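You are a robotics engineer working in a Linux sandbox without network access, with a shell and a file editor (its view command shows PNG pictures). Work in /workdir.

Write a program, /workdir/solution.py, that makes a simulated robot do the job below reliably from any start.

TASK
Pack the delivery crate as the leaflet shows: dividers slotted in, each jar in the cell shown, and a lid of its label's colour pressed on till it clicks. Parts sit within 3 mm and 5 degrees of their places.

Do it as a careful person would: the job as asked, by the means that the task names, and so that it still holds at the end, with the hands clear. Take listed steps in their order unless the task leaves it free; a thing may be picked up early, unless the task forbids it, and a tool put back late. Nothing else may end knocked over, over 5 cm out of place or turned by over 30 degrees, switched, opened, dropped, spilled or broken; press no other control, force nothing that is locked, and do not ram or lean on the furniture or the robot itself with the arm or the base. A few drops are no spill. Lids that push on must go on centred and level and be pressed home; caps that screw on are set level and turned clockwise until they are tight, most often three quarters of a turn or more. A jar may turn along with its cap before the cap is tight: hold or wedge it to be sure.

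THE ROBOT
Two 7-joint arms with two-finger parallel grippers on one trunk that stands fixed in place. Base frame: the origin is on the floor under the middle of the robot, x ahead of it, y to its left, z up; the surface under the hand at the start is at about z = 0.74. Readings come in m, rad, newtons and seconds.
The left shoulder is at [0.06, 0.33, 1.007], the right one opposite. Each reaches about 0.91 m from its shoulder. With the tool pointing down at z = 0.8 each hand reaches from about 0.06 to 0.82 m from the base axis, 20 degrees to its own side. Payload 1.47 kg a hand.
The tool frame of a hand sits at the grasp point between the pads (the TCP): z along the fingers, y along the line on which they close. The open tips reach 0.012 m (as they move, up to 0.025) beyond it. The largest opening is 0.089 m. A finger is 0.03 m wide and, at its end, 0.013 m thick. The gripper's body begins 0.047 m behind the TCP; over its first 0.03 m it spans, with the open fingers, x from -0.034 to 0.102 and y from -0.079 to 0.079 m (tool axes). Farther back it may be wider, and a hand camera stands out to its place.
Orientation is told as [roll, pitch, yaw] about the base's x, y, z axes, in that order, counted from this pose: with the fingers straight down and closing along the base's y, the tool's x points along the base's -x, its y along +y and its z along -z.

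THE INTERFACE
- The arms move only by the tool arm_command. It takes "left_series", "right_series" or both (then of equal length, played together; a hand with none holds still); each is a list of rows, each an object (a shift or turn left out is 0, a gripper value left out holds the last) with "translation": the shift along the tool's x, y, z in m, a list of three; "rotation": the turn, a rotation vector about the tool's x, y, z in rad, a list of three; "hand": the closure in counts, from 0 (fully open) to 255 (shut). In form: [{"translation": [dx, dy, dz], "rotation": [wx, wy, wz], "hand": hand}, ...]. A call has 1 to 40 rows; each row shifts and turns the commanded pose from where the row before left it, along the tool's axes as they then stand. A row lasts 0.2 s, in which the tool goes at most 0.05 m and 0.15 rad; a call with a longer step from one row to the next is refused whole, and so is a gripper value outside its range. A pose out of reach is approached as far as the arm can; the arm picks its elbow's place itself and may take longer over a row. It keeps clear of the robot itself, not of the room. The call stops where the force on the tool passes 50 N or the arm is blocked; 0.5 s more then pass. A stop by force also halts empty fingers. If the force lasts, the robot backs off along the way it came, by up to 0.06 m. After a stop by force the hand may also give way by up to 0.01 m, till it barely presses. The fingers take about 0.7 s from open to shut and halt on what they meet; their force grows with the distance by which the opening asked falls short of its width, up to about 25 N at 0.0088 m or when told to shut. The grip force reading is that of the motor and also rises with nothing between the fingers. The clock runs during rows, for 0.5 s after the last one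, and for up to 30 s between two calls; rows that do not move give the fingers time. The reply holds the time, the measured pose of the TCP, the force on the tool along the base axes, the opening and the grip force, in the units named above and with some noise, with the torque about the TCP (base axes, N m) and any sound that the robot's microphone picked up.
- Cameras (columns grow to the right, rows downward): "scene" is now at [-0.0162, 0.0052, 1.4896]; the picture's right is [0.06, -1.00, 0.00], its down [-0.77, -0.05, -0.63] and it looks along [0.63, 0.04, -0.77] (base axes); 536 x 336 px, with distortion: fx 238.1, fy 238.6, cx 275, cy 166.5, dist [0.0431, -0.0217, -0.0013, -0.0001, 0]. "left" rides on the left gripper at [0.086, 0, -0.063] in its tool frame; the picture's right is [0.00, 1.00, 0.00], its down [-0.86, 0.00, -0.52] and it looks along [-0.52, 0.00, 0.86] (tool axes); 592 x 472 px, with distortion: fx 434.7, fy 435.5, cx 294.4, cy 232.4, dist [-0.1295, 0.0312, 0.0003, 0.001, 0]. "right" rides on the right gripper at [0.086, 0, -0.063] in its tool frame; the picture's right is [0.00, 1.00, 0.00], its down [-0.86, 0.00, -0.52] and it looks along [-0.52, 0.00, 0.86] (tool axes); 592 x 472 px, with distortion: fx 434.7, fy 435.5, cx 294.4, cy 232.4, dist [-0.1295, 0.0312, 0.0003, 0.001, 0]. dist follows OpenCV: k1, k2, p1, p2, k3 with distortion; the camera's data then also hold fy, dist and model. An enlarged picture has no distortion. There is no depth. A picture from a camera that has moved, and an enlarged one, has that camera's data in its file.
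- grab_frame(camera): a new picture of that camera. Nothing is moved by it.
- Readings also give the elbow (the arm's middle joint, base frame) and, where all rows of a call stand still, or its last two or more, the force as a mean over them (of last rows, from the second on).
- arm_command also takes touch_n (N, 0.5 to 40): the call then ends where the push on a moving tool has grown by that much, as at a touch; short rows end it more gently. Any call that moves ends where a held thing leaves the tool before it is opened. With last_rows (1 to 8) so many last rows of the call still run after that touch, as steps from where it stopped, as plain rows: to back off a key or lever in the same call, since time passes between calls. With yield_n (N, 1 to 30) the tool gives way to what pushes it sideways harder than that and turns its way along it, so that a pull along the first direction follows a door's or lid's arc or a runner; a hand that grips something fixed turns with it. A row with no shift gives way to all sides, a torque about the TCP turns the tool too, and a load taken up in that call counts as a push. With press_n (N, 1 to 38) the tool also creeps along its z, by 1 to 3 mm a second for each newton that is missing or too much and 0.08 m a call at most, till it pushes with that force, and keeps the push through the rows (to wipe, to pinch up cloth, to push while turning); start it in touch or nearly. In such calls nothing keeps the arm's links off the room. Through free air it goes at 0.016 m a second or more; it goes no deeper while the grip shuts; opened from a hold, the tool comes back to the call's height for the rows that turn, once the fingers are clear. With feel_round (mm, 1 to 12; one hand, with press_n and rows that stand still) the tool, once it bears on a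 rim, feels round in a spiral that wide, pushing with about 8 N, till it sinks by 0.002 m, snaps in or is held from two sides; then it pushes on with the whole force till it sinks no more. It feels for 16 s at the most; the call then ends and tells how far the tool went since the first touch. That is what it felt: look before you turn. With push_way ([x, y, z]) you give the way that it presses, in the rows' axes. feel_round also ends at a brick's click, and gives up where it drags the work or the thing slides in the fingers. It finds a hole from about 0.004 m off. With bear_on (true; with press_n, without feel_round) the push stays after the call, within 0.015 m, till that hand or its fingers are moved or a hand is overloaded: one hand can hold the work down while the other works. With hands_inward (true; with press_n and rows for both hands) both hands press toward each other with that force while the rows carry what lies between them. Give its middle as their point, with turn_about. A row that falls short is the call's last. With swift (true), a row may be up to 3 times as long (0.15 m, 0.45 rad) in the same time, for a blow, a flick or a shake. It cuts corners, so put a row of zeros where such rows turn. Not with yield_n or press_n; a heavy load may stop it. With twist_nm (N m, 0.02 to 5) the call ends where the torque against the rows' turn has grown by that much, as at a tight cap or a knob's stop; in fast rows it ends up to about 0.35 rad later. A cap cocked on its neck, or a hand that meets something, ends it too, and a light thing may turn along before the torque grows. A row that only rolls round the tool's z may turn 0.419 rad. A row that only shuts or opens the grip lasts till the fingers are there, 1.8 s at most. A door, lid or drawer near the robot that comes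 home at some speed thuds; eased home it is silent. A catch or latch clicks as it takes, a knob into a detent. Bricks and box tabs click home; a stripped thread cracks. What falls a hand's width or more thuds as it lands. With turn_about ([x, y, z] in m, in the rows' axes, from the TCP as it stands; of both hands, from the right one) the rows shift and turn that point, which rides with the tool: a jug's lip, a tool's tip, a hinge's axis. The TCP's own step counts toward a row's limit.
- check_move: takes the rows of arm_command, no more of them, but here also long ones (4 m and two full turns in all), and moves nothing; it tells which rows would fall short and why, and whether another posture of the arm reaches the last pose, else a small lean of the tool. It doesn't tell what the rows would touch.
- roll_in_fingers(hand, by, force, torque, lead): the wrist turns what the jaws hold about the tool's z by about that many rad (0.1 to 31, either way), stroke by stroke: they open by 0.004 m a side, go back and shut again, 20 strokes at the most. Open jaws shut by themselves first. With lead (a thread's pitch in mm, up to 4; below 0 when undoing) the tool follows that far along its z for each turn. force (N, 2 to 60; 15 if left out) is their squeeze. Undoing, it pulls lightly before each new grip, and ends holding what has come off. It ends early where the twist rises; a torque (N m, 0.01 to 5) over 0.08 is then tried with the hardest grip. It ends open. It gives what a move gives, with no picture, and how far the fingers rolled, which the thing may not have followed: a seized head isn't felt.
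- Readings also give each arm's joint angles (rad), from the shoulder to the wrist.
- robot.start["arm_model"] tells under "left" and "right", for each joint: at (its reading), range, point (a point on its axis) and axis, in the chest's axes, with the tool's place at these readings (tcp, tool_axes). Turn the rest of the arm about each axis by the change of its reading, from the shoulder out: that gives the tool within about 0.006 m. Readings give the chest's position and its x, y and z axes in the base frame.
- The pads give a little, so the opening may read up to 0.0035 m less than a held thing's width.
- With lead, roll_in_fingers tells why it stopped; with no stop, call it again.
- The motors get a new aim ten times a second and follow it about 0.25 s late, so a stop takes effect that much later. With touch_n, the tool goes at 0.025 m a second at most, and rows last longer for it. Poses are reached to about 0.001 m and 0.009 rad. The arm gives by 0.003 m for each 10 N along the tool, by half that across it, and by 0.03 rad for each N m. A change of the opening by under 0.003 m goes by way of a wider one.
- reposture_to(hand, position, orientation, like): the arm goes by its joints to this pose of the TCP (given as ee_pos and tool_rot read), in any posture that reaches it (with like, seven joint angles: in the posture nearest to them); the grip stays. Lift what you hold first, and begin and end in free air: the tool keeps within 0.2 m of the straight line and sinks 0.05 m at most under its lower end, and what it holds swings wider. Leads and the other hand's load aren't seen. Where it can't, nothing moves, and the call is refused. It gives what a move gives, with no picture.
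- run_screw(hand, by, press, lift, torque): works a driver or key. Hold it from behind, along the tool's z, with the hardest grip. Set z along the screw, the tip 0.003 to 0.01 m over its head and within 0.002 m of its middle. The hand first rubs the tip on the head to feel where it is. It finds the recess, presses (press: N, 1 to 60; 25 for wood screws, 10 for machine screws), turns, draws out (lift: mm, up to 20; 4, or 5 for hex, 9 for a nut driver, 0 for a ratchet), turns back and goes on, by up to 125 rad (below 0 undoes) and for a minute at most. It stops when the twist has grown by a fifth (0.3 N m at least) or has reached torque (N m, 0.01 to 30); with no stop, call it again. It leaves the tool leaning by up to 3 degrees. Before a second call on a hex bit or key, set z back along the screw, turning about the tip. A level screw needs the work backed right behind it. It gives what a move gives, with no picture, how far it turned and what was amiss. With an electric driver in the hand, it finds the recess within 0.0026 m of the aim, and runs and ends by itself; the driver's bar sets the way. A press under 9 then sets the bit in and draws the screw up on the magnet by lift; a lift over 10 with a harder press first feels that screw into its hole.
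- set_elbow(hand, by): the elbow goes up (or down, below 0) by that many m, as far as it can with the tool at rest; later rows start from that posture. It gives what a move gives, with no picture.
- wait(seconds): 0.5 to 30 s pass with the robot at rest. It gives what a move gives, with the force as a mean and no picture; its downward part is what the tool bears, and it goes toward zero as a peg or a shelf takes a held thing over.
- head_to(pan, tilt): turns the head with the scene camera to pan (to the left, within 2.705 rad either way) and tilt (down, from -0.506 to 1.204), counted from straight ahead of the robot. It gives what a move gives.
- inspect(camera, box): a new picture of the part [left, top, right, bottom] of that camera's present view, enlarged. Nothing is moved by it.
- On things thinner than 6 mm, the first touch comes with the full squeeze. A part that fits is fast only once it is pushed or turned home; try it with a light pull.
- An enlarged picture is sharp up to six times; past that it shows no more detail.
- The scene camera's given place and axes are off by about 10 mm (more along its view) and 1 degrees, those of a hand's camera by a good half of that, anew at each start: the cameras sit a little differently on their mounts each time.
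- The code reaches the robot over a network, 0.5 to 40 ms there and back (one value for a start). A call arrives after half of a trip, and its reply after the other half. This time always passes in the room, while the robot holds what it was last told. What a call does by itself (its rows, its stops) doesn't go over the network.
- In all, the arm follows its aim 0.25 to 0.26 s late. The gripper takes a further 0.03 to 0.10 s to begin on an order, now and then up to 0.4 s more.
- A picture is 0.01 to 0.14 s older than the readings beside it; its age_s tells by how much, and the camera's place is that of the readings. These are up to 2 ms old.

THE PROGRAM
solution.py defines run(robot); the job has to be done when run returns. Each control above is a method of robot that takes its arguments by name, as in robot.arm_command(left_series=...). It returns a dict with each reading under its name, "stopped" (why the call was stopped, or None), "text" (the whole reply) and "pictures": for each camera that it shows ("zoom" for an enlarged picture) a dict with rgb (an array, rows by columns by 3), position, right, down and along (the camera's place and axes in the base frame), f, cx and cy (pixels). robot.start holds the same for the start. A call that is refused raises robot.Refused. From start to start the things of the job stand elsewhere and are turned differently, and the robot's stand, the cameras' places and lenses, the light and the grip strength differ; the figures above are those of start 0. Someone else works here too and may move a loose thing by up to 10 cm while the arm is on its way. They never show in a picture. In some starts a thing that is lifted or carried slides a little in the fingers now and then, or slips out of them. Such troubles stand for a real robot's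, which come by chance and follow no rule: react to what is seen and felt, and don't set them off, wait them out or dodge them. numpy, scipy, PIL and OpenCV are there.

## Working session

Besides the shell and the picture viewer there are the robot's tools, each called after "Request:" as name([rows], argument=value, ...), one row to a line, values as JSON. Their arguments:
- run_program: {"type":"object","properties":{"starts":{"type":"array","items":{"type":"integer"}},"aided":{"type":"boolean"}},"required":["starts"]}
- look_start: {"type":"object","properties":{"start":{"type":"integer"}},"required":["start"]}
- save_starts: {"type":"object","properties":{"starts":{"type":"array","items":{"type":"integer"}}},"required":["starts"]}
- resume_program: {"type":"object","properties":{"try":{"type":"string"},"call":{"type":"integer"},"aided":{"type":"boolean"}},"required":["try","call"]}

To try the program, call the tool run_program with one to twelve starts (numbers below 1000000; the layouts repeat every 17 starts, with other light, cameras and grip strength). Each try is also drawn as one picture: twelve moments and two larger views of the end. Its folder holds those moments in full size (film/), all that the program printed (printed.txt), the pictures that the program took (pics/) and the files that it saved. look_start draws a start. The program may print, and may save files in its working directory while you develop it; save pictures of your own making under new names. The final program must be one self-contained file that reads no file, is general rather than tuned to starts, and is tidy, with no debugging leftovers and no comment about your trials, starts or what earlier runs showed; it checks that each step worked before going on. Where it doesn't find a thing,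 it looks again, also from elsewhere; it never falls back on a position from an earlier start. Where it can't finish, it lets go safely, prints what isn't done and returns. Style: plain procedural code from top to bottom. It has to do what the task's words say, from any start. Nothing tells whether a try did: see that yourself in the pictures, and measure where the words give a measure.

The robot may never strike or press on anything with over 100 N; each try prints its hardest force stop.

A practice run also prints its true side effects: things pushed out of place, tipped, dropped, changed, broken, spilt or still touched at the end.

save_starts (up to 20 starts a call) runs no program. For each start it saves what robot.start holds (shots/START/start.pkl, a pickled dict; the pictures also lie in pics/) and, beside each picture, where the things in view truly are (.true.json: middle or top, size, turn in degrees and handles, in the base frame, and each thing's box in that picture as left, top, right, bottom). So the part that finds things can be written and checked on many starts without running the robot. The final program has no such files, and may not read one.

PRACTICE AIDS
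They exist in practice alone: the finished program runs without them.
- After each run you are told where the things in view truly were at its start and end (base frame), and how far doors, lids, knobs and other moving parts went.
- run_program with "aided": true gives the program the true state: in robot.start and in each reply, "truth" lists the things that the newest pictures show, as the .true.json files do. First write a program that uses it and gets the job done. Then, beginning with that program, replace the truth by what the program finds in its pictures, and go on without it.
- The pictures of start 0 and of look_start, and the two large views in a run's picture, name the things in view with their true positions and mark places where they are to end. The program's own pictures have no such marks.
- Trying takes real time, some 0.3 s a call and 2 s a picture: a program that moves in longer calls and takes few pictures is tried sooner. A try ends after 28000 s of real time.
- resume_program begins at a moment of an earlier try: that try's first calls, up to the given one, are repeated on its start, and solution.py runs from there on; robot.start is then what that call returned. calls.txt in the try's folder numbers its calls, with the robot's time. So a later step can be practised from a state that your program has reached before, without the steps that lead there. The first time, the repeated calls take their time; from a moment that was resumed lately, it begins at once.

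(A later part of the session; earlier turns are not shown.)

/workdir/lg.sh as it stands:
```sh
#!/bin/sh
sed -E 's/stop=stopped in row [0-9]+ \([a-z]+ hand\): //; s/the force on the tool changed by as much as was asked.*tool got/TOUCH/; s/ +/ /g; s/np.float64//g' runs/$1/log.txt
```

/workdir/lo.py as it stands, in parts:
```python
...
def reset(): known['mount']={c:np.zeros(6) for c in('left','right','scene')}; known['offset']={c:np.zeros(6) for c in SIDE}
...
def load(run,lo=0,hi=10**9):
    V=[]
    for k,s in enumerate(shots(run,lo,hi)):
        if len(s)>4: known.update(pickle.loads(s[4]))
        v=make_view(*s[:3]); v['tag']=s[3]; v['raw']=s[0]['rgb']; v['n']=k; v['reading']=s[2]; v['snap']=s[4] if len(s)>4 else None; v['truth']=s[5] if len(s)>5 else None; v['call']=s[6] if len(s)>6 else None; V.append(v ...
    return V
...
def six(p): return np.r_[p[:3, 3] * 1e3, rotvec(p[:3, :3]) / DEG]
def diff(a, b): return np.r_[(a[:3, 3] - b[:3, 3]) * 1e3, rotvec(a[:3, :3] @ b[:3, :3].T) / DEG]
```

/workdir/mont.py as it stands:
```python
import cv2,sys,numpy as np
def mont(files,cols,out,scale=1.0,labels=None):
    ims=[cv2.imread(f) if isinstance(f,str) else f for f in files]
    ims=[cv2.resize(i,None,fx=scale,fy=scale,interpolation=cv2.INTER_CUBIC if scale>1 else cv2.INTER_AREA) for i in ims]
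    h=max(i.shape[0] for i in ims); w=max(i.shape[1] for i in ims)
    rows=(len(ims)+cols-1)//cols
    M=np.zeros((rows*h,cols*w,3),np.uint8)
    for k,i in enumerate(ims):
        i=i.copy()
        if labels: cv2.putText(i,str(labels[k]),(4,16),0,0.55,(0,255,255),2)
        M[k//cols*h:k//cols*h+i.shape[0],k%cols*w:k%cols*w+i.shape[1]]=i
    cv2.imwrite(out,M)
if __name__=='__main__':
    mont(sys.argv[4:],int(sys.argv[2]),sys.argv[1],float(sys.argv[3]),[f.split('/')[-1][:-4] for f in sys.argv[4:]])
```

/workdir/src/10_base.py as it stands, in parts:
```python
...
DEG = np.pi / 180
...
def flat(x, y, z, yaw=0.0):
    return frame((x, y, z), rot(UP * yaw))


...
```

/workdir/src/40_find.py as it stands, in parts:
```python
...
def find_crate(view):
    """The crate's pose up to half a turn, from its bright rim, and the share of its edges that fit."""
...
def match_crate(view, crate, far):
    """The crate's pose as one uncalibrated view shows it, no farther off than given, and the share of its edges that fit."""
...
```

```bash
cd /workdir; cat src/70_take.py src/75_put.py src/80_run.py
```

```text
# ---------------------------------------------------------------- taking parts up

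def close_on(robot, hand, thing, tool, width):
    """Shuts the fingers on a part that they were to grip with the tool at a pose, and notes how they hold it."""
    opening = set_opening(robot, hand, 0)
    log('  shut', diff(tool_of(hand), tool)[:3], st(hand))  #dev
    if not -0.004 < opening - width < 0.0015:
        raise Trouble(f"the fingers did not close on the {thing['kind']}")
    # The pads bring the part to their middle; along them it stays where it was.
    miss = inverse(tool_of(hand)) @ tool
    hold = frame(miss[:3, 3] * (1, 0, 1), rot(rotvec(miss[:3, :3]) * (0, 1, 0))) @ inverse(tool) @ thing["pose"]
    known["held"] = {"hand": hand, "thing": thing, "hold": hold, "width": width, "from": thing["pose"]}


def grip(robot, hand, thing, tool):
    """Closes the fingers on a part that rests somewhere; one that stands gets a last look from just above."""
    width = stance(thing["kind"], thing["pose"])[2][1]
    stands = tilt_of(thing["pose"]) < 6 * DEG
    grasp, up = inverse(upright(thing["pose"])) @ tool, unit(UP - tool[2, 1] * tool[:3, 1])
    log('grasp', thing["kind"], thing.get("colour"), hand, six(tool)[:3], 'lean %.0f yaw %.0f' % (tipping(tool) / DEG, tip_and_yaw(hand, tool)[1] / DEG), 'room %.1f' % (1e3 * clearance(tool, obstacles(tool, thing), to_take(width), width)))  #dev
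    travel(robot, hand, shifted(tool, up * 0.045 + UP * (RISE - 0.045)))
    set_opening(robot, hand, to_take(width))
    touched = feel_to(robot, hand, tool[:3, 3] + up * 0.045, 2, 0.005)
    if stands:
        known['tag'] = 'hover'  #dev
        if not thing.get("astray") and (thing["kind"] != "jar" or tipping(tool) < 25 * DEG):
            refit_thing([look(robot, hand)], thing, 0.006)
        thing["pose"] = upright(thing["pose"])
        tool = thing["pose"] @ grasp
    settle(robot, hand, shifted(tool, up * 0.042), 0.001, 2)
    for short, step in ((0.012, 0.004), (0, 0.0015)):
        touched = touched or feel_to(robot, hand, tool[:3, 3] + up * short, 2, step)
    if touched and (tool_of(hand)[:3, 3] - tool[:3, 3]) @ up > 0.003:
        known["felt"].append(apply(tool_of(hand), [(0, s * (to_take(width) / 2 + 0.007), finger_reach(width)) for s in (-1, 1)]))
        raise Trouble("the fingers met something")
    close_on(robot, hand, thing, tool, width)


def shove(robot, thing):
    """Pushes a part that the fingers cannot get round towards open ground."""
    way, far, hand, tool = choose_shove(thing)
    log('shove', thing["kind"], six(thing["pose"]), way, far, hand, apply(tool, UP * finger_reach(0)) * 1e3, tipping(tool) / DEG)  #dev
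    travel(robot, hand, shifted(tool, UP * RISE))
    set_opening(robot, hand, 0)
    if not lower(robot, hand, tool[2, 3] + 0.008, 2, 0.005):
        settle(robot, hand, shifted(tool, UP * 0.007), 0.001, 2)
        if lower(robot, hand, tool[2, 3], 1.5, 0.0008):
            log('  rests', diff(tool_of(hand), tool), st(hand))  #dev
            settle(robot, hand, shifted(tool_of(hand), UP * 0.0015), tries=1)
        log('  from', diff(tool_of(hand), tool)[:3])  #dev
        start = tool_of(hand)
        feel_to(robot, hand, start[:3, 3] + way * (far + 0.006), 4, 0.003)
        log('  shoved', diff(tool_of(hand), tool)[:3], known["reading"]["stopped"])  #dev
        thing["pose"] = shifted(thing["pose"], way * max(apart(tool_of(hand), start) - 0.006, 0))
    lift(robot, hand, RISE)


def pull_free(robot):
    """Frees the held lid from a tray's rim on which it is jammed: a long, steady pull while the other hand holds the tray down."""
    puller = known["held"]["hand"]
    hand, pull = OTHER[puller], min(18, 0.8 * known["reading"][puller + "_grip_force"])
    force = force_after(robot, puller, -UP * 0.006, 4)
    start, tool = tool_of(puller), choose_pin(hand)
    if tool is None:
        let_go(robot)
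        raise Trouble("the tray cannot be held down")
    try:
        log('  pin', six(tool)[:3], tipping(tool) / DEG, pull)  #dev
        set_opening(robot, hand, 0)
        move(robot, hand, shifted(tool, UP * 0.16) @ frame(-UP * 0.1), shifted(tool, UP * 0.07))
        lower(robot, hand, tool[2, 3] - 0.012, 3, 0.003)
        play(robot, hand, rest(15), press_n=36, push_way=(-UP @ tool_of(hand)[:3, :3]).tolist(), bear_on=True)
        for _ in range(80):
            force = force_after(robot, puller, (0.0003 * (force + UP * pull)).clip(-0.004, 0.004), 20)
            log('  pull', diff(tool_of(puller), start)[:3], force, known["reading"][puller + "_torque"], known["reading"][hand + "_contact_force"])  #dev
            if force[2] > -JAMMED and tool_of(puller)[2, 3] > start[2, 3] + 0.012:
                return
        raise Trouble("the lid does not come off the tray")
    except Trouble:
        if known["held"]:
            let_go(robot)
        raise
    finally:
        lift(robot, hand, 0.07)
        move(robot, hand, shifted(tool_of(hand), UP * 0.09) @ frame(-UP * 0.1))
        park(robot, hand)


def pick(robot, kind, colour, goal):
    """Lifts a loose part of a kind and colour: a stray one first, else the one that is easiest to put at the goal."""
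    def grasp_for(thing):
        merit, hand, tool = choose_grasp(thing, goal)
        if hand is None:
            merit, hand, tool = choose_grasp(thing)
            merit = max(merit, -0.02) - 0.02
        return merit - 0.03 * count_near(thing["pose"], known["tried"]), hand, tool

    thing = max(loose(kind, colour), key=lambda thing: 1 if thing.get("astray") else grasp_for(thing)[0])
    known["tried"].append(thing["pose"])
    try:
        for _ in range(4):
            if thing.get("astray"):
                scrutinise(robot, thing)
            else:
                known['tag'] = 'view'  #dev
                _, hand, tool = grasp_for(thing)
                hand = hand or ("left" if thing["pose"][1, 3] > 0 else "right")
                view = examine(robot, hand, thing, None if tool is None else tip_and_yaw(hand, tool)[1])
                refit_thing([view], thing, 0.024)
                if kind == "lid":
                    refit_trays([view])
            _, hand, tool = grasp_for(thing)
            if hand is not None:
                break
            shove(robot, thing)
        else:
            raise Trouble(f"there is no way to grip the {kind}")
        grip(robot, hand, thing, tool)
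        if kind == "lid" and force_after(robot, hand, UP * 0.006, 5)[2] < -JAMMED:
            pull_free(robot)
    except Trouble:
        thing["astray"] = True
        raise
    thing["astray"] = False
    known.update(tried=[], sought=[])
    lift(robot, hand, goal_rise(thing["pose"]))


def carry(robot, goal):
    """Carries the held thing to above a goal, and returns the turn with which it is to be set there."""
    tool = choose_placing(goal)
    if tool is None:
        raise Trouble("there is no room for the hand")
    travel(robot, known["held"]["hand"], shifted(tool, UP * goal_rise(goal)))
    return inverse(goal) @ tool @ known["held"]["hold"]


def tool_for(pose):
    """The tool pose at which the held thing has a pose."""
    return pose @ inverse(known["held"]["hold"])


def let_go(robot, place=None):
    """Opens the fingers, notes the thing as packed if it has reached its place, and lifts the hand clear."""
    hand, thing, width = (known["held"][key] for key in ("hand", "thing", "width"))
    thing["pose"], known["held"] = upright(held_pose()), None
    if place is not None:
        thing["place"], thing["pose"][2, 3] = place, TABLE + place[2, 3]
    set_opening(robot, hand, to_leave(width))
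    lift(robot, hand, goal_rise(thing["pose"]) + 0.005)


def set_down(robot, tool, doubt):
    """Lowers the held thing till it stands; the ground must be met within the doubt of the tool's height."""
    hand = known["held"]["hand"]
    early = lower(robot, hand, tool[2, 3] + doubt + 0.002, 2, 0.004)
    if not early:
        settle(robot, hand, shifted(tool, UP * (doubt + 0.002)))
    stands = not early and lower(robot, hand, tool[2, 3] - doubt - 0.004, 3, 0.001)
    log('  down', diff(tool_of(hand), tool), early, stands, st(hand)[-60:])  #dev
    if not stands:
        raise Trouble("it did not come to stand where it should")


def free_spot(goal):
    """A spot on a tray where the held thing can be stood, and taken from to the goal with another grasp; or None."""
    thing = known["held"]["thing"]
    spots = tray_spots(0.04)
    rooms = [np.linalg.norm((obstacles(spot, thing) - spot[:3, 3])[:, :2], axis=1).min() for spot in spots]
    for room, spot in sorted(zip(rooms, spots), key=lambda entry: -entry[0] + 0.1 * apart(entry[1], held_pose())):
        thing["pose"] = spot
        if room > 0.04 and not count_near(spot, known["tried"]) and choose_placing(spot) is not None and choose_grasp(thing, goal)[1] is not None:
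            return spot
    return None


def set_aside(robot, spot):
    """Stands the held thing on a spot of a tray."""
    log('aside', six(spot))  #dev
    thing = known["held"]["thing"]
    known["tried"].append(spot)
    set_down(robot, tool_for(spot @ carry(robot, spot)), 0.012)
    known["tried"].clear()
    let_go(robot)
    thing["pose"][2, 3] = spot[2, 3]


def hand_over(robot):
    """Passes the held part to the other hand, so that it hangs the right way up."""
    giver, thing, given = (known["held"][key] for key in ("hand", "thing", "width"))
    taker, width, origin = OTHER[giver], KINDS[thing["kind"]]["size"][1], known["held"]["from"]
    offering, taking = choose_meeting()
    if offering is None:
        raise Trouble(f"the {thing['kind']} cannot be passed to the other hand")
    log('meet', giver, six(offering), six(taking))  #dev
    travel(robot, giver, frame(offering[:3, 3], tool_of(giver)[:3, :3]))
    move(robot, giver, offering, step=0.025)
    grasp = inverse(offering @ known["held"]["hold"]) @ taking
    set_opening(robot, taker, WIDE_OPEN)
    move(robot, taker, taking @ frame(-UP * 0.11))
    known['tag'] = 'meet'  #dev
    refit_held([look(robot, hand) for hand in SIDE])
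    thing["pose"] = held_pose()
    taking = thing["pose"] @ grasp
    set_opening(robot, taker, to_take(width) + 0.004)
    move(robot, taker, taking @ frame(-UP * 0.045), step=0.02)
    settle(robot, taker, taking @ frame(-UP * 0.045), 0.001, 2)
    try:
        if feel_to(robot, taker, taking[:3, 3], 2, 0.003):
            raise Trouble("the hands met")
        close_on(robot, taker, thing, taking, width)
    finally:
        leaving = giver if holds(taker) else taker
        set_opening(robot, leaving, to_take(given if holds(taker) else width))
        move(robot, leaving, tool_of(leaving) @ frame(-UP * 0.1), step=0.01)
        park(robot, leaving)
    known["held"]["from"] = origin


# ---------------------------------------------------------------- putting parts in their places

def slot_in(robot, place, again):
    """Lowers the held divider into its slots; where it catches, it is measured again and tried a little aside."""
    hand, thing, crate = known["held"]["hand"], known["held"]["thing"], known["crate"]
    along = 0.0
    for attempt, aside in enumerate((0, 0, 0.0005, -0.0005, 0.001, -0.001)):
        if attempt or again:
            # Over the crate's far half the scene camera sees it side-on.
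            show = shifted(crate["pose"], (0.03, 0, 0.06))
            lower(robot, hand, tool_for(show @ carry(robot, show))[2, 3], 2, 0.005)
            known['tag'] = 'faceon'  #dev
            refit_held([crate_zoom(robot)])
            lift(robot, hand, 0.05)
        turn = carry(robot, crate["pose"] @ place)
        entry = (CRATE_H - CRATE_FLOOR if thing["kind"] == "long divider" else HIGH) + 0.0025
        if feel_to(robot, hand, tool_for(crate["pose"] @ place @ turn)[:3, 3] + UP * (entry + 0.008), 2, 0.005):
            log('  early touch', six(held_pose()))  #dev
            lift(robot, hand, 0.05)
            continue
        known['tag'] = 'over'  #dev
        refit_crate([look(robot, hand), crate_zoom(robot)])
        # A short divider has to meet the long one's notch as well as its own slots.
        towards = sum(((inverse(crate["pose"]) @ other["pose"])[:3, 3] * (0.4, 0.4, 0)
                       for other in things_of("long divider") if other is not thing), np.zeros(3))
        tool = tool_for(crate["pose"] @ shifted(place, towards.clip(-0.0004, 0.0004)) @ turn @ frame((along, aside, 0)))
        settle(robot, hand, shifted(tool, UP * entry))
        log('  try', along, aside, diff(tool_of(hand), tool))  #dev
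        for height, force in ((0.038, 2), (0.024, 2.5), (0.016, 2.5), (0.005, 4)):
            caught = all(lower(robot, hand, tool[2, 3] + height, force, 0.0012) for _ in range(2))
            play(robot, hand, rest(4))
            twist = known["reading"][hand + "_torque"] @ held_pose()[:3, 1]
            log('   at', height, diff(tool_of(hand), tool)[:3], caught, '%.2f' % twist, st(hand)[10:45])  #dev
            if caught or abs(twist) > 0.12:
                along += 0.0005 * np.sign(twist) * (abs(twist) > 0.12)
                break
        else:
            stands = lower(robot, hand, tool[2, 3] - 0.012, 6, 0.001)
            log('   floor', diff(tool_of(hand), tool)[:3], stands)  #dev
            if stands and tool_of(hand)[2, 3] < tool[2, 3] + 0.003:
                return let_go(robot, place)
        lift(robot, hand, tool[2, 3] + 0.1 - tool_of(hand)[2, 3])
    raise Trouble("the divider did not go into its slots")


def stand_in(robot, place):
    """Stands the held jar in the middle of its cell."""
    hand, crate = known["held"]["hand"], known["crate"]
    turn = carry(robot, crate["pose"] @ place)
    known['tag'] = 'over'  #dev
    views = [crate_zoom(robot), look(robot, hand)]
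    refit_held(views)
    refit_crate(views)
    tool = tool_for(crate["pose"] @ place @ turn)
    settle(robot, hand, shifted(tool, UP * 0.09), 0.001, 2)
    set_down(robot, tool, 0.005)
    let_go(robot, place)


def press_on(robot, place, again):
    """Sets the held lid level on the middle of its jar and presses it home."""
    hand, jar, seat = known["held"]["hand"], jar_under(place), frame(UP * LID_SEAT)
    if again:
        measure(robot, OTHER[hand], jar)
    turn = carry(robot, jar["pose"] @ seat)
    known['tag'] = 'over'  #dev
    views = [look(robot, hand), crate_zoom(robot)]
    refit_held(views[:1])
    refit_crate(views)
    tool = tool_for(jar["pose"] @ seat @ turn)
    settle(robot, hand, shifted(tool, UP * 0.03), 0.001, 1)
    if lower(robot, hand, tool[2, 3] + 0.017, 2, 0.003):
        raise Trouble("something is in the lid's way")
    known["heard"] = ""
    for aside in 0.001 * np.array([(0, 0), (0, 0), (1, 0), (-1, 0), (0, 1), (0, -1)])[:6 if again else 2]:
        settle(robot, hand, shifted(tool, (*aside, 0.016)))
        lower(robot, hand, tool[2, 3] - 0.012, 2, 0.001)
        log('  press', aside, diff(tool_of(hand), tool), st(hand)[-30:])  #dev
        if tool_of(hand)[2, 3] < tool[2, 3] + 0.006:
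            break
        lift(robot, hand, 0.005)
    else:
        raise Trouble("the lid catches on the jar's rim")
    for force in (12, 24):
        lower(robot, hand, tool[2, 3] - 0.012, 4 if "snap" in known["heard"] else force, 0.001)
        log('  press', force, diff(tool_of(hand), tool)[:3], st(hand)[-30:])  #dev
        if "snap" in known["heard"]:
            return let_go(robot, place)
    raise Trouble("the lid did not click")


def jar_under(place):
    return next(jar for jar in things_of("jar") if "place" in jar and apart(jar["place"], place) < 0.01)


def measure(robot, hand, thing):
    """Measures a packed part and the crate with an empty hand's camera and the scene camera."""
    known['tag'] = 'after'  #dev
    views = [examine(robot, hand, thing, tip_and_yaw(hand, tool_of(hand))[1]), crate_zoom(robot)]
    refit_crate(views)
    refit_thing(views, thing)


def confirm(robot, hand, thing):
    """Measures a packed part in its place; a jar that is not well within its limits is eased over."""
    for last in (False, False, True):
        measure(robot, hand, thing)
        far, angle = misplacement(thing)
        log('PLACED', thing["kind"], thing.get("colour"), six(inverse(known["crate"]["pose"] @ thing["place"]) @ thing["pose"])[:5], '%.1f %.1f' % (far * 1e3, angle / DEG))  #dev
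        if far < (0.003 if last or thing["kind"] in DIVIDERS else 0.0016) and angle < 3 * DEG:
            return
        goal = known["crate"]["pose"] @ thing["place"]
        _, hand, tool = choose_grasp(thing, goal)
        if last or hand is None or thing["kind"] in DIVIDERS:
            break
        grip(robot, hand, thing, tool)
        lift(robot, hand, 0.005)
        set_down(robot, tool_for(flat(*goal[:3, 3], yaw_of(held_pose()))), 0.003)
        let_go(robot, thing["place"])
    raise Trouble(f"the {thing['kind']} does not sit in its place")


# ---------------------------------------------------------------- the job

def back_off(robot):
    """After a step that failed, opens empty fingers that are shut and lifts the hands over everything."""
    for hand in SIDE:
        lowest = apply(held_pose(), KINDS[known["held"]["thing"]["kind"]]["points"])[:, 2].min() if holds(hand) else tool_of(hand)[2, 3] - 0.025
        if not holds(hand) and known["reading"][hand + "_grip_force"] > 10:
            set_opening(robot, hand, known["reading"][hand + "_width"] + 0.012)
        if lowest < TABLE + RISE - 0.01:
            lift(robot, hand, TABLE + RISE - lowest)


def keep_trying(robot, step, tries):
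    """Does a step till it works; it is told how often it has failed."""
    for attempt in range(tries):
        try:
            if attempt:
                back_off(robot)
            return step(robot, attempt)
        except Trouble as trouble:
            log('TROUBLE', trouble, known["reading"]["stopped"], known["heard"][-20:])  #dev
            reason = trouble
    raise reason


def fetch(robot, kind, colour, goal):
    """Gets a part into a hand that holds it the right way for putting it at the goal."""
    for _ in range(5):
        if not known["held"]:
            pick(robot, kind, colour, goal)
        if tipping(tool_for(goal)) < (KINDS[kind]["lean"] + 4) * DEG and choose_placing(goal) is not None:
            return
        spot = free_spot(goal) if kind in ROUND else None
        if spot is None:
            hand_over(robot)
        else:
            set_aside(robot, spot)
    raise Trouble("no grasp reaches its place")


def pack(robot, attempt, kind, colour, place):
    """Brings one part to its place in the crate and makes sure that it sits there."""
    thing = next((thing for thing in things_of(kind) if thing.get("place") is place), None)
    if thing is None and not loose(kind, colour) and attempt > 2:
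        known["things"].append({"kind": kind, "colour": colour, "pose": known["crate"]["pose"], "astray": True})
    if attempt:
        survey(robot, attempt - 1)
    if thing is None or is_held(thing):
        if not known["held"] and not loose(kind, colour):
            raise Trouble(f"no loose {kind} for it is in sight")
        fetch(robot, kind, colour, jar_under(place)["pose"] @ frame(UP * LID_SEAT) if kind == "lid" else known["crate"]["pose"] @ place)
        known["hand"], thing = known["held"]["hand"], known["held"]["thing"]
        if kind in DIVIDERS:
            slot_in(robot, place, attempt > 0)
        elif kind == "jar" or "place" in thing:
            stand_in(robot, place)
        else:
            press_on(robot, place, attempt > 0)
    try:
        confirm(robot, known["hand"], thing)
    except Trouble:
        # A jar or divider that fails its check twice is taken out again like any stray part.
        thing["doubted"] = not thing.get("doubted")
        if not thing["doubted"] and kind != "lid" and not is_held(thing):
            del thing["place"]
            thing["astray"] = True
        raise
    known.update(tried=[], sought=[], felt=[])


def leaflet_steps():
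    """The parts in the leaflet's order, as (name, kind, colour, place in the crate)."""
    steps = [("the long divider", "long divider", None, flat(0, 0, CRATE_FLOOR))]
    steps += [(f"short divider {k + 1}", "short divider", None, flat((k - 1) * PITCH, 0, CRATE_FLOOR, np.pi / 2)) for k in range(3)]
    for row, name in enumerate(("back", "front")):
        cells = [(known["plan"][4 * row + k], flat((k - 1.5) * PITCH, (0.5 - row) * PITCH, CRATE_FLOOR)) for k in range(4)]
        # Each hand begins with the cell farthest from it: the jars come from the left, the lids from the right.
        cells.sort(key=lambda cell: (known["crate"]["pose"] @ cell[1])[1, 3])
        steps += [(f"the {name} row's {colour} jar", "jar", colour, place) for colour, place in cells]
        steps += [(f"the {name} row's {colour} lid", "lid", colour, shifted(place, UP * LID_SEAT)) for colour, place in cells[::-1]]
    return steps


def check_all(robot, attempt):
    """Looks over the packed crate once more, and sees to every lid that is not plainly in its place."""
    park(robot, *SIDE)
    known['tag'] = 'end'  #dev
    seek_crate(middle_zoom(robot, known["crate"]["pose"][1, 3]))
    view = crate_zoom(robot)
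    refit_crate([view])
    lids = [lid for lid in things_of("lid") if "place" in lid]
    for lid in lids:
        refit_thing([view], lid)
        log('FINAL', lid["colour"], six(inverse(known["crate"]["pose"] @ lid["place"]) @ lid["pose"])[:3])  #dev
    for lid in lids:
        if misplacement(lid)[0] > 0.0022:
            confirm(robot, known["hand"], lid)


def withdraw(robot, attempt):
    """Puts back what is still held and parks both hands."""
    back_off(robot)
    if known["held"]:
        hand, origin = known["held"]["hand"], known["held"]["from"]
        if attempt == 0:
            origin = origin @ carry(robot, origin)
        lower(robot, hand, tool_for(origin)[2, 3] - 0.02, 3, 0.002)
        let_go(robot)
    park(robot, *SIDE)


def run(robot):
    robot = Spy(robot)  #dev
    crate = {"kind": "crate", "pose": np.eye(4)}
    known.update(reading=robot.start, heard="", held=None, hand="right", crate=crate, things=[crate], tried=[], sought=[], felt=[],
                 offset={hand: np.zeros(6) for hand in SIDE}, mount={camera: np.zeros(6) for camera in ("left", "right", "scene")})
    for camera in known["mount"]:
        known["scene"] = make_view(robot.start["pictures"][camera], camera, robot.start)
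    to_do = ["the dividers", "the jars", "the lids"]
    try:
        keep_trying(robot, withdraw, 2)
        for step in (measure_crate, read_leaflet, find_dividers, find_parts):
            keep_trying(robot, step, 5)
        steps = leaflet_steps()
        to_do = [step[0] for step in steps] + ["the last check"]
        for _, kind, colour, place in steps:
            checkpoint(len(to_do))  #dev
            keep_trying(robot, functools.partial(pack, kind=kind, colour=colour, place=place), 7)
            to_do.pop(0)
        keep_trying(robot, check_all, 3)
        print("The crate is packed.")
    except Trouble as trouble:
        print(f"Stopped because {trouble}. Not done: {', '.join(to_do)}.")
    finally:  #dev
        dump()  #dev
    try:
        keep_trying(robot, withdraw, 3)
    except Trouble as trouble:
        print(f"The hands are not parked because {trouble}.")
```

```bash
cd /workdir; ./lg.sh 020_start175 | sed -n 150,260p | grep -v found | cut -c1-200; cat sh2.py; ls runs/020_start175 2>/dev/null || ls
```

```text
 801.9 #295 tray [-3.69 3.12 1.64] [0.64 0.4 0. 0.21 0.26 0. 0. ]
 801.9 #295 tray [-5.28 -7.11 1.58] [0.59 0. 0.39 0. 0. 0.44 0.44]
 801.9 #295 stray places short divider [820. 409.] [895. 574.] [811. 460.] [618. 100.] [879. 483.] [689. 49.] [657. 69.] [622. 47.] [ 367. -559.] [658. 54.]
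 801.9 #295 stray places short divider [820. 409.] [895. 574.] [811. 460.] [618. 100.] [879. 483.] [689. 49.] [657. 69.] [622. 47.] [ 367. -559.] [658. 58.]
 831.0 #298 short [-2.44 -2.28 -0.73 -0.05 0.05 -0.14] [0.237, 0.572, 0.487, 1.278, -0.407, 1.346, -1.611]
 842.6 #306 tray [-4.23 -0. -3.3 ] [0. 1. 0.92 0.17 0. ]
 842.6 #306 tray [-0.44 -1.07 0.37] [0.92 0. 0. 0.75 0.56]
 842.6 #306 stray short divider [622.39 52.22 745.91 -0.25 -0.05 93.12] [0.62 0.95 0.85 0.84 1. ] 0.85
 842.6 #306 stray short divider [622.28 52.29 787.89 123.64 130.55 0.04] [0.55 0.85 0.76 0.77 0.98] 0.78
 842.6 #306 grasp short divider None left [620.6 85.17 788.91] lean 0 yaw 93 room 5.0
 868.6 #313 shut [-0.43 0.11 -0.35] stop=None F=[0.36, -0.34, -0.03] T=[-0.01, -0.02, 0.03] w=5.8 g=27 
 874.4 #316 short [-0.69 -2.01 -2.9 0. -0.06 -0.23] [0.091, 0.225, 0.471, 2.018, -0.131, 0.927, -0.911]
 878.8 #319 moved [-0.23 7.03 -1.12 -1.57 -0.06 -0.01] [0.93] [0.58]
 878.8 #319 held [ 8.02 0.01 -3.5 0. 1.25 -0.01] [0.93]
 889.3 #324 crate [ 0.21 -0.32 -0.05] [0.92 0.71]
 892.6 #328 try 0.0 0 [ 0.09 -0.46 44.4 -0.18 0.23 0.19]
 895.8 #330 at 0.038 [-0.11 0.14 38.4 ] False -0.02 F=[0.0, -0.03, -0.24] T=[-0.01, 0.0
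 899.0 #333 at 0.024 [ 0.39 0.04 38. ] True -0.01 F=[-0.05, -0.12, 0.26] T=[0.03, 0.0
 907.6 #337 moved [-0.05 0.71 17.71 3.4 0.1 -0. ] [0.97] [0.9]
 907.6 #337 held [ 1.31 0.01 17.2 0. -3.49 -0. ] [0.97]
 918.2 #340 early touch [ 464.22 107.83 803.3 0.08 0.36 -178.53]
 926.6 #344 held [ 0.09 -0.01 0.75 -0. 0.48 0. ] [1.]
 937.7 #347 early touch [ 464.98 108.41 803.73 0.03 -0.08 -178.25]
 946.1 #351 held [-0.09 0. -0.19 0. 0.12 -0. ] [1.]
 957.1 #354 early touch [ 465.29 108.4 803.47 -0.04 -0.26 -178.37]
 965.5 #358 held [ 0.24 -0.01 0.42 -0. -0.01 -0. ] [1.]
 976.4 #361 early touch [ 464.71 108.77 803.94 0.12 -0.26 -178.43]
 984.8 #365 held [-0.04 0.01 -0.36 0. 0.19 -0. ] [1.]
 995.9 #368 early touch [ 464.82 110.24 803.66 -0.03 -0.26 -178.49]
 998.0 #369 TROUBLE the divider did not go into its slots None 
1002.3 #371 short [-3.04 1.2 -0.37 -0. -0. -0.11] [-0.086, -0.143, -0.157, 2.309, -0.019, 0.951, -0.202]
1003.8 #373 crate [-0.14 0.31 0.05] [0.75]
1008.9 #375 short [ 4.14 1.46 -0.63 0.03 0.16 0.28] [0.319, 0.241, 0.227, 2.016, -0.044, 0.88, -0.967]
1013.4 #378 held [-0.14 -0. 0.34 -0. -0.06 0. ] [0.97]
1024.3 #381 early touch [ 463.7 110.11 803.85 -0.31 0.09 -178.37]
1032.6 #385 held [ 0.2 0. -0.05 -0. -0.08 0. ] [1.]
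1042.7 #388 early touch [ 463.58 109.55 803.77 -0.16 -0.09 -178.37]
1051.3 #392 held [ 0.09 -0. 0.15 -0. -0.09 -0. ] [1.]
1061.9 #395 early touch [ 464.35 108.98 804.17 -0.11 0. -178.37]
1070.5 #399 held [-0.43 0. -0.21 0. -0.01 -0. ] [1.]
1080.9 #402 early touch [ 464.62 108.91 803.91 -0.3 -0.45 -177.98]
1089.5 #406 held [ 0.31 -0. 0.02 -0. 0. 0. ] [1.]
1100.3 #409 early touch [ 465.01 109.45 804.03 -0.3 -0.27 -178.49]
1108.7 #413 held [ 0.1 0. -0.05 0. 0. -0. ] [0.94]
1120.1 #416 early touch [ 463.81 109.15 803.67 -0.3 -0.09 -178.37]
1122.2 #417 TROUBLE the divider did not go into its slots None 
1125.1 #419 crate [0. 0.03 0. ] [0.74]
1131.5 #422 held [-0.47 0. -0.13 0. 0.06 -0. ] [1.]
1143.0 #425 early touch [ 464.32 109.05 803.66 0.25 -0.44 -178.38]
1151.3 #429 held [ 0.37 -0. 0.26 -0. 0.02 -0. ] [1.]
1162.0 #432 early touch [ 464.66 110.04 803.85 0.01 0.27 -178.66]
1170.6 #436 held [ 0.36 0. -0.21 0. -0.05 0. ] [1.]
1181.2 #439 early touch [ 465.76 110.14 803.59 0.11 -0.08 -178.37]
1189.5 #443 held [-0.35 -0. 0.19 -0. 0.05 -0. ] [1.]
1200.4 #446 early touch [ 464.11 109.6 803.78 0.19 -0.26 -178.61]
1209.0 #450 held [-0.05 0. -0.07 0. 0.05 0. ] [0.91]
1220.1 #453 early touch [ 463.64 109.75 803.79 0.53 -0.08 -178.37]
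1228.5 #457 held [ 0.27 -0. 0.17 -0. -0.04 -0. ] [1.]
1239.6 #460 early touch [ 463.32 110.39 803.94 -0.32 -0.09 -178.49]
1241.9 #461 TROUBLE the divider did not go into its slots None 
1244.8 #463 crate [ 0.01 -0.01 -0. ] [0.74]
1251.3 #466 held [-0.19 0. -0.31 0. -0.09 0. ] [0.97]
1262.7 #469 early touch [ 465.5 109.4 803.79 0.15 -0.08 -178.26]
1271.2 #473 held [-0.01 -0.01 0.47 -0. 0.16 0. ] [1.]
1281.6 #476 early touch [ 463.94 109.37 804.29 0.49 0.37 -178.65]
1290.2 #480 held [ 0.14 0. -0.33 0. -0.23 -0. ] [0.94]
1300.4 #483 early touch [ 464.88 109.29 803.83 0.05 -0.26 -178.38]
1308.8 #487 held [-0.06 -0. 0.37 -0. 0.12 0. ] [1.]
1319.6 #490 early touch [ 465.01 108.7 804.29 -0.21 -0.09 -178.49]
1327.9 #494 held [-0.07 0.01 -0.63 0. -0.12 -0. ] [0.97]
1338.8 #497 early touch [ 464.07 109.88 803.46 -0.4 -0.27 -178.15]
1347.1 #501 held [-0.3 -0. 0.29 -0. 0.03 0. ] [1.]
1357.7 #504 early touch [ 465.07 110.17 803.85 -0.35 -0.36 -178.15]
1359.8 #505 TROUBLE the divider did not go into its slots None 
1362.7 #507 crate [ 0. 0.01 -0. ] [0.74]
1369.2 #510 held [ 0.42 -0. 0.25 -0. -0.05 -0. ] [0.97]
1380.3 #513 early touch [ 464.14 108.8 803.97 0.19 -0.08 -178.49]
1388.7 #517 held [-0.06 0. -0.26 0. 0.05 -0. ] [1.]
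1400.0 #520 early touch [ 463.46 111.27 803.86 0.45 -0.35 -178.61]
1408.6 #524 held [ 0.01 -0. 0.3 -0. 0.07 -0. ] [0.94]
1419.8 #527 early touch [ 463.56 111. 803.88 -0.07 -0.09 -178.27]
1428.1 #531 held [ 0.02 -0. 0.12 -0. 0.13 0. ] [1.]
1439.0 #534 early touch [ 464.23 110.36 804. -0.23 0.27 -178.37]
1447.3 #538 held [-0.1 0.01 -0.57 0. -0.33 -0. ] [1.]
1457.7 #541 early touch [ 465.43 108.92 803.7 -0.11 -0.18 -178.38]
1466.0 #545 held [ 0.23 -0. 0.23 -0. -0.09 -0. ] [1.]
1477.4 #548 early touch [ 464.65 110.4 803.98 -0.07 -0.09 -178.5 ]
1479.5 #549 TROUBLE the divider did not go into its slots None 
1479.5 #549 TROUBLE there is no room for the hand None 
# python3 sh2.py RUN scale cols call call ...   shows views by call number with known things drawn
from lo import *
import re; N=[int(n) for c in sys.argv[4:] for n in re.findall(r'\d+',c)]; S=shots(sys.argv[1],min(N),max(N)); ims=[];labs=[]
calls=[c for c in sys.argv[4:]]
for s in S:
    if str(s[6]) in calls or str(s[6])+'d' in calls or any('-' in c and int(c.split('-')[0])<=s[6]<=int(c.split('-')[1]) for c in calls):
        known.update(pickle.loads(s[4])); known['reading']=s[2]; v=make_view(*s[:3]); im=s[0]['rgb'][...,::-1].copy()
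        if str(s[6])+'d' in calls:
            for t in known['things']:
                if t['kind']=='leaflet': continue
                p=held_pose() if known['held'] and known['held']['thing'] is t else t['pose']
                try: draw(im,v,crate_shape if t['kind']=='crate' else KINDS[t['kind']]['shape'],p,bl=solids(p,t))
                except Exception as e: print(e)
        ims.append(im); labs.append('%d %s'%(s[6],s[3]))
mont(ims,int(sys.argv[3]),'tmp/a.png',float(sys.argv[2]),labs)
calls.txt
film
film.png
log.txt
pics
printed.txt
shots_0073.pkl
shots_0140.pkl
shots_0261.pkl
shots_0385.pkl
shots_0549.pkl
solution.py
states.pkl
text.txt
```

```bash
cd /workdir; cat lo.py; python3 sh2.py 020_start175 1 3 36 124d 127d 319d 337d 344d
```

```text
import glob,pickle,time,json,sys,os
for f in sorted(glob.glob('/workdir/src/*.py')): exec(compile(open(f).read(),f,'exec'))
from mont import mont
np.set_printoptions(precision=2,suppress=True,linewidth=200)
def reset(): known['mount']={c:np.zeros(6) for c in('left','right','scene')}; known['offset']={c:np.zeros(6) for c in SIDE}
reset()
def shots(run,lo=0,hi=10**9):
    S=[]
    for f in sorted(glob.glob(f'/workdir/runs/{run}/shots_*.pkl')):
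        if int(f[-8:-4])<lo: continue
        fh=open(f,'rb')
        while fh.peek(1):
            for s in pickle.load(fh):
                if lo<=s[6]<=hi: s[0]['rgb']=cv2.imdecode(np.frombuffer(s[0]['rgb'],np.uint8),1); S.append(s)
        if int(f[-8:-4])>hi: break
    return S
def load(run,lo=0,hi=10**9):
    V=[]
    for k,s in enumerate(shots(run,lo,hi)):
        if len(s)>4: known.update(pickle.loads(s[4]))
        v=make_view(*s[:3]); v['tag']=s[3]; v['raw']=s[0]['rgb']; v['n']=k; v['reading']=s[2]; v['snap']=s[4] if len(s)>4 else None; v['truth']=s[5] if len(s)>5 else None; v['call']=s[6] if len(s)>6 else None; V.append(v)
    return V
def truth(start): return json.load(open(f'/workdir/shots/{start%17}/pics/000_scene.true.json'))['things']
def bgr(v): return v['raw'][...,::-1].copy()
def draw(im,v,shape,pose,col=(255,0,255),bl=()):
    for p in edge_points(v,shape,pose,eye_of(v),bl)[1]:
        x,y=np.round(p).astype(int); im[y,x]=col
    return im

def restore(v):
    known.update(pickle.loads(v['snap'])); known['reading']=v['reading']
def log(*a): print(*a)
def six(p): return np.r_[p[:3, 3] * 1e3, rotvec(p[:3, :3]) / DEG]
def diff(a, b): return np.r_[(a[:3, 3] - b[:3, 3]) * 1e3, rotvec(a[:3, :3] @ b[:3, :3].T) / DEG]
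'shape'
'shape'
'shape'
'shape'
'shape'
'shape'
'shape'
'shape'
'shape'
'shape'
```

View /workdir/tmp/a.png

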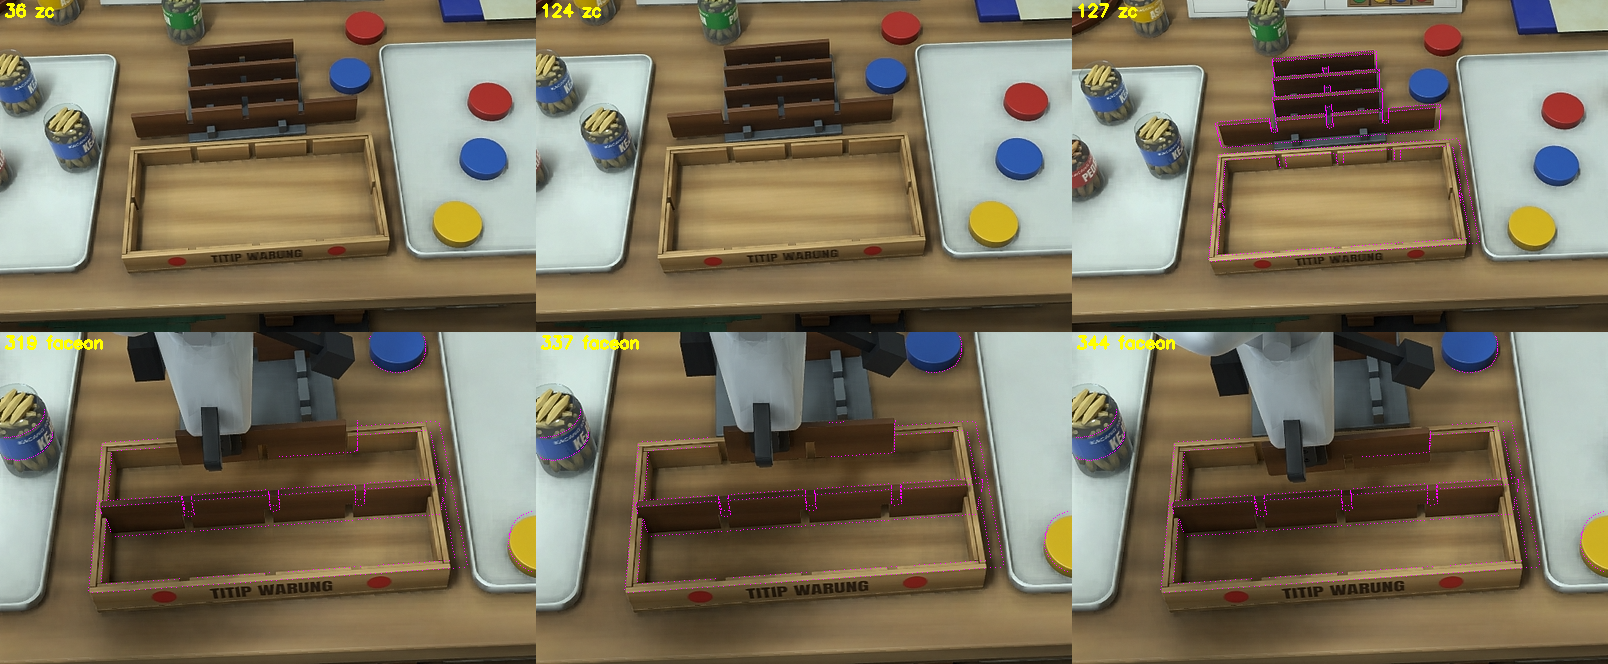

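```bash
cd /workdir; cat t51.py; cat > t52.py <<'E'
exec(open("lo.py").read())
V=load('020_start175',0,130)
for v in V: print(v['call'],v['tag'],v['camera'],end='; ')
zc=[v for v in V if v['tag']=='zc']
for v in zc[:3]:
    reset()
    t=time.time(); c,s=find_crate(v); print('\nfind',v['call'],six(c),s,time.time()-t)
    p,s=match_crate(v,c,0.036); print('match',six(p),s)
    true=flat(0.4664,0.0399,0.74,-88.2*DEG)
    for far in (0.036,0.054,0.08):
        p,s=match_crate(v,true,far); print('match true',far,six(p),diff(p,true),s)
E
python3 t52.py
```

```text
exec(open("lo.py").read())
from multiprocessing import Pool
def one(a):
    run,seed=a
    V=[v for v in load(run,1,44) if v['tag'] in('zc','cal')]; k=max(i for i,v in enumerate(V) if v['tag']=='cal'); V=V[:k+2]
    mounts=pickle.loads(shots(run,44,70)[-1][4])['mount']; g=np.random.default_rng(seed)
    err={c:g.normal(size=6)*(np.array([.006,.006,.016,.012,.012,.012]) if c=='scene' else np.array([.004,.004,.0075,.007,.007,.007]))*1.5*(seed>0) for c in mounts}
    if seed>0:
        for v in V: v['pose']=v['pose']@nudge(mounts[v['camera']])@nudge(err[v['camera']])
    known['mount']={c:np.zeros(6) for c in mounts}
    T=[t for t in truth(int(run.split('start')[1])) if 'crate' in t['name']][0]
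    t=time.time(); crate,share=find_crate(V[0]); t=time.time()-t
    o='%s err z %s find %.2f %s %.0fs'%(run,np.array([e[2]*1e3 for e in err.values()]).round(),share,(crate[:2,3]-T['centre'][:2])*1e3,t)
    try:
        before,s=match_crate(V[0],crate,0.036); same=refit(V[-1:], "wood", crate_shape, before, [1e-4] * 6, reaches=(1.5,))[1][0]/s
        p,sh=calibrate(V[1:],crate,0.054); o+=' same %.2f cal %s min %.2f med %.2f'%(same,(p[:2,3]-T['centre'][:2])*1e3,min(sh),np.median(sh))
    except Exception as e: o+=repr(e)
    return o
runs=['018_start82']+[os.path.basename(r) for r in sorted(glob.glob('runs/017_*'))]
with Pool(2) as p:
    for o in p.imap(one,[(runs[0],0)]+[(r,k+1) for k,r in enumerate(runs)]): print(o,flush=True)
0 None left; 0 None right; 0 None scene; 5 zc scene; 7 cal left; 9 cal left; 11 cal left; 13 cal left; 15 cal left; 23 cal right; 25 cal right; 27 cal right; 29 cal right; 31 cal right; 36 zc scene; 37 zc scene; 41 cal left; 43 cal left; 45 cal left; 47 cal left; 49 cal left; 55 cal right; 57 cal right; 59 cal right; 61 cal right; 65 cal right; 68 zc scene; 69 zc scene; 71 cal left; 73 cal left; 75 cal left; 77 cal left; 79 cal left; 85 cal right; 87 cal right; 89 cal right; 91 cal right; 93 cal right; 96 zc scene; 97 zc scene; 99 cal left; 101 cal left; 103 cal left; 105 cal left; 107 cal left; 111 cal right; 113 cal right; 115 cal right; 117 cal right; 119 cal right; 124 zc scene; 125 zf scene; 126 zc scene; 127 zc scene; 128 zs scene; 129 zs scene; 
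find 5 [478.58  17.63 740.     0.     0.   -88.71] 0.9903474903474904 7.180544137954712
match [449.09   5.51 781.69  -1.75   0.92 -88.43] 0.7007722007722008
match true 0.036 [466.86  17.14 757.64   0.14  -1.4  -88.65] [  0.46 -22.76  17.64  -0.79  -1.    -0.45] 0.9903474903474904
match true 0.054 [466.86  17.14 757.64   0.14  -1.4  -88.65] [  0.46 -22.76  17.64  -0.79  -1.    -0.45] 0.9903474903474904
match true 0.08 [466.84  17.14 757.67   0.14  -1.4  -88.65] [  0.44 -22.76  17.67  -0.79  -1.    -0.45] 0.9903474903474904

find 36 [478.58  17.65 740.     0.     0.   -88.71] 0.9903474903474904 7.885930061340332
match [449.56   5.68 781.05  -1.69   0.86 -88.43] 0.7007722007722008
match true 0.036 [466.88  17.15 757.62   0.14  -1.41 -88.65] [  0.48 -22.75  17.62  -0.8   -1.    -0.45] 0.9903474903474904
match true 0.054 [466.88  17.15 757.62   0.14  -1.41 -88.65] [  0.48 -22.75  17.62  -0.8   -1.    -0.45] 0.9903474903474904
match true 0.08 [466.85  17.15 757.66   0.13  -1.41 -88.65] [  0.45 -22.75  17.66  -0.8   -1.    -0.45] 0.9903474903474904

find 37 [478.53  17.55 740.     0.     0.   -88.75] 0.9903474903474904 9.059532642364502
match [451.1    6.04 778.92  -1.5    0.7  -88.42] 0.722007722007722
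match true 0.036 [466.8   17.06 757.65   0.1   -1.44 -88.68] [  0.4  -22.84  17.65  -0.84  -1.    -0.49] 0.9903474903474904
match true 0.054 [466.8   17.06 757.65   0.1   -1.44 -88.68] [  0.4  -22.84  17.65  -0.84  -1.    -0.49] 0.9903474903474904
match true 0.08 [466.78  17.05 757.68   0.12  -1.42 -88.67] [  0.38 -22.85  17.68  -0.82  -0.99  -0.47] 0.9903474903474904
```

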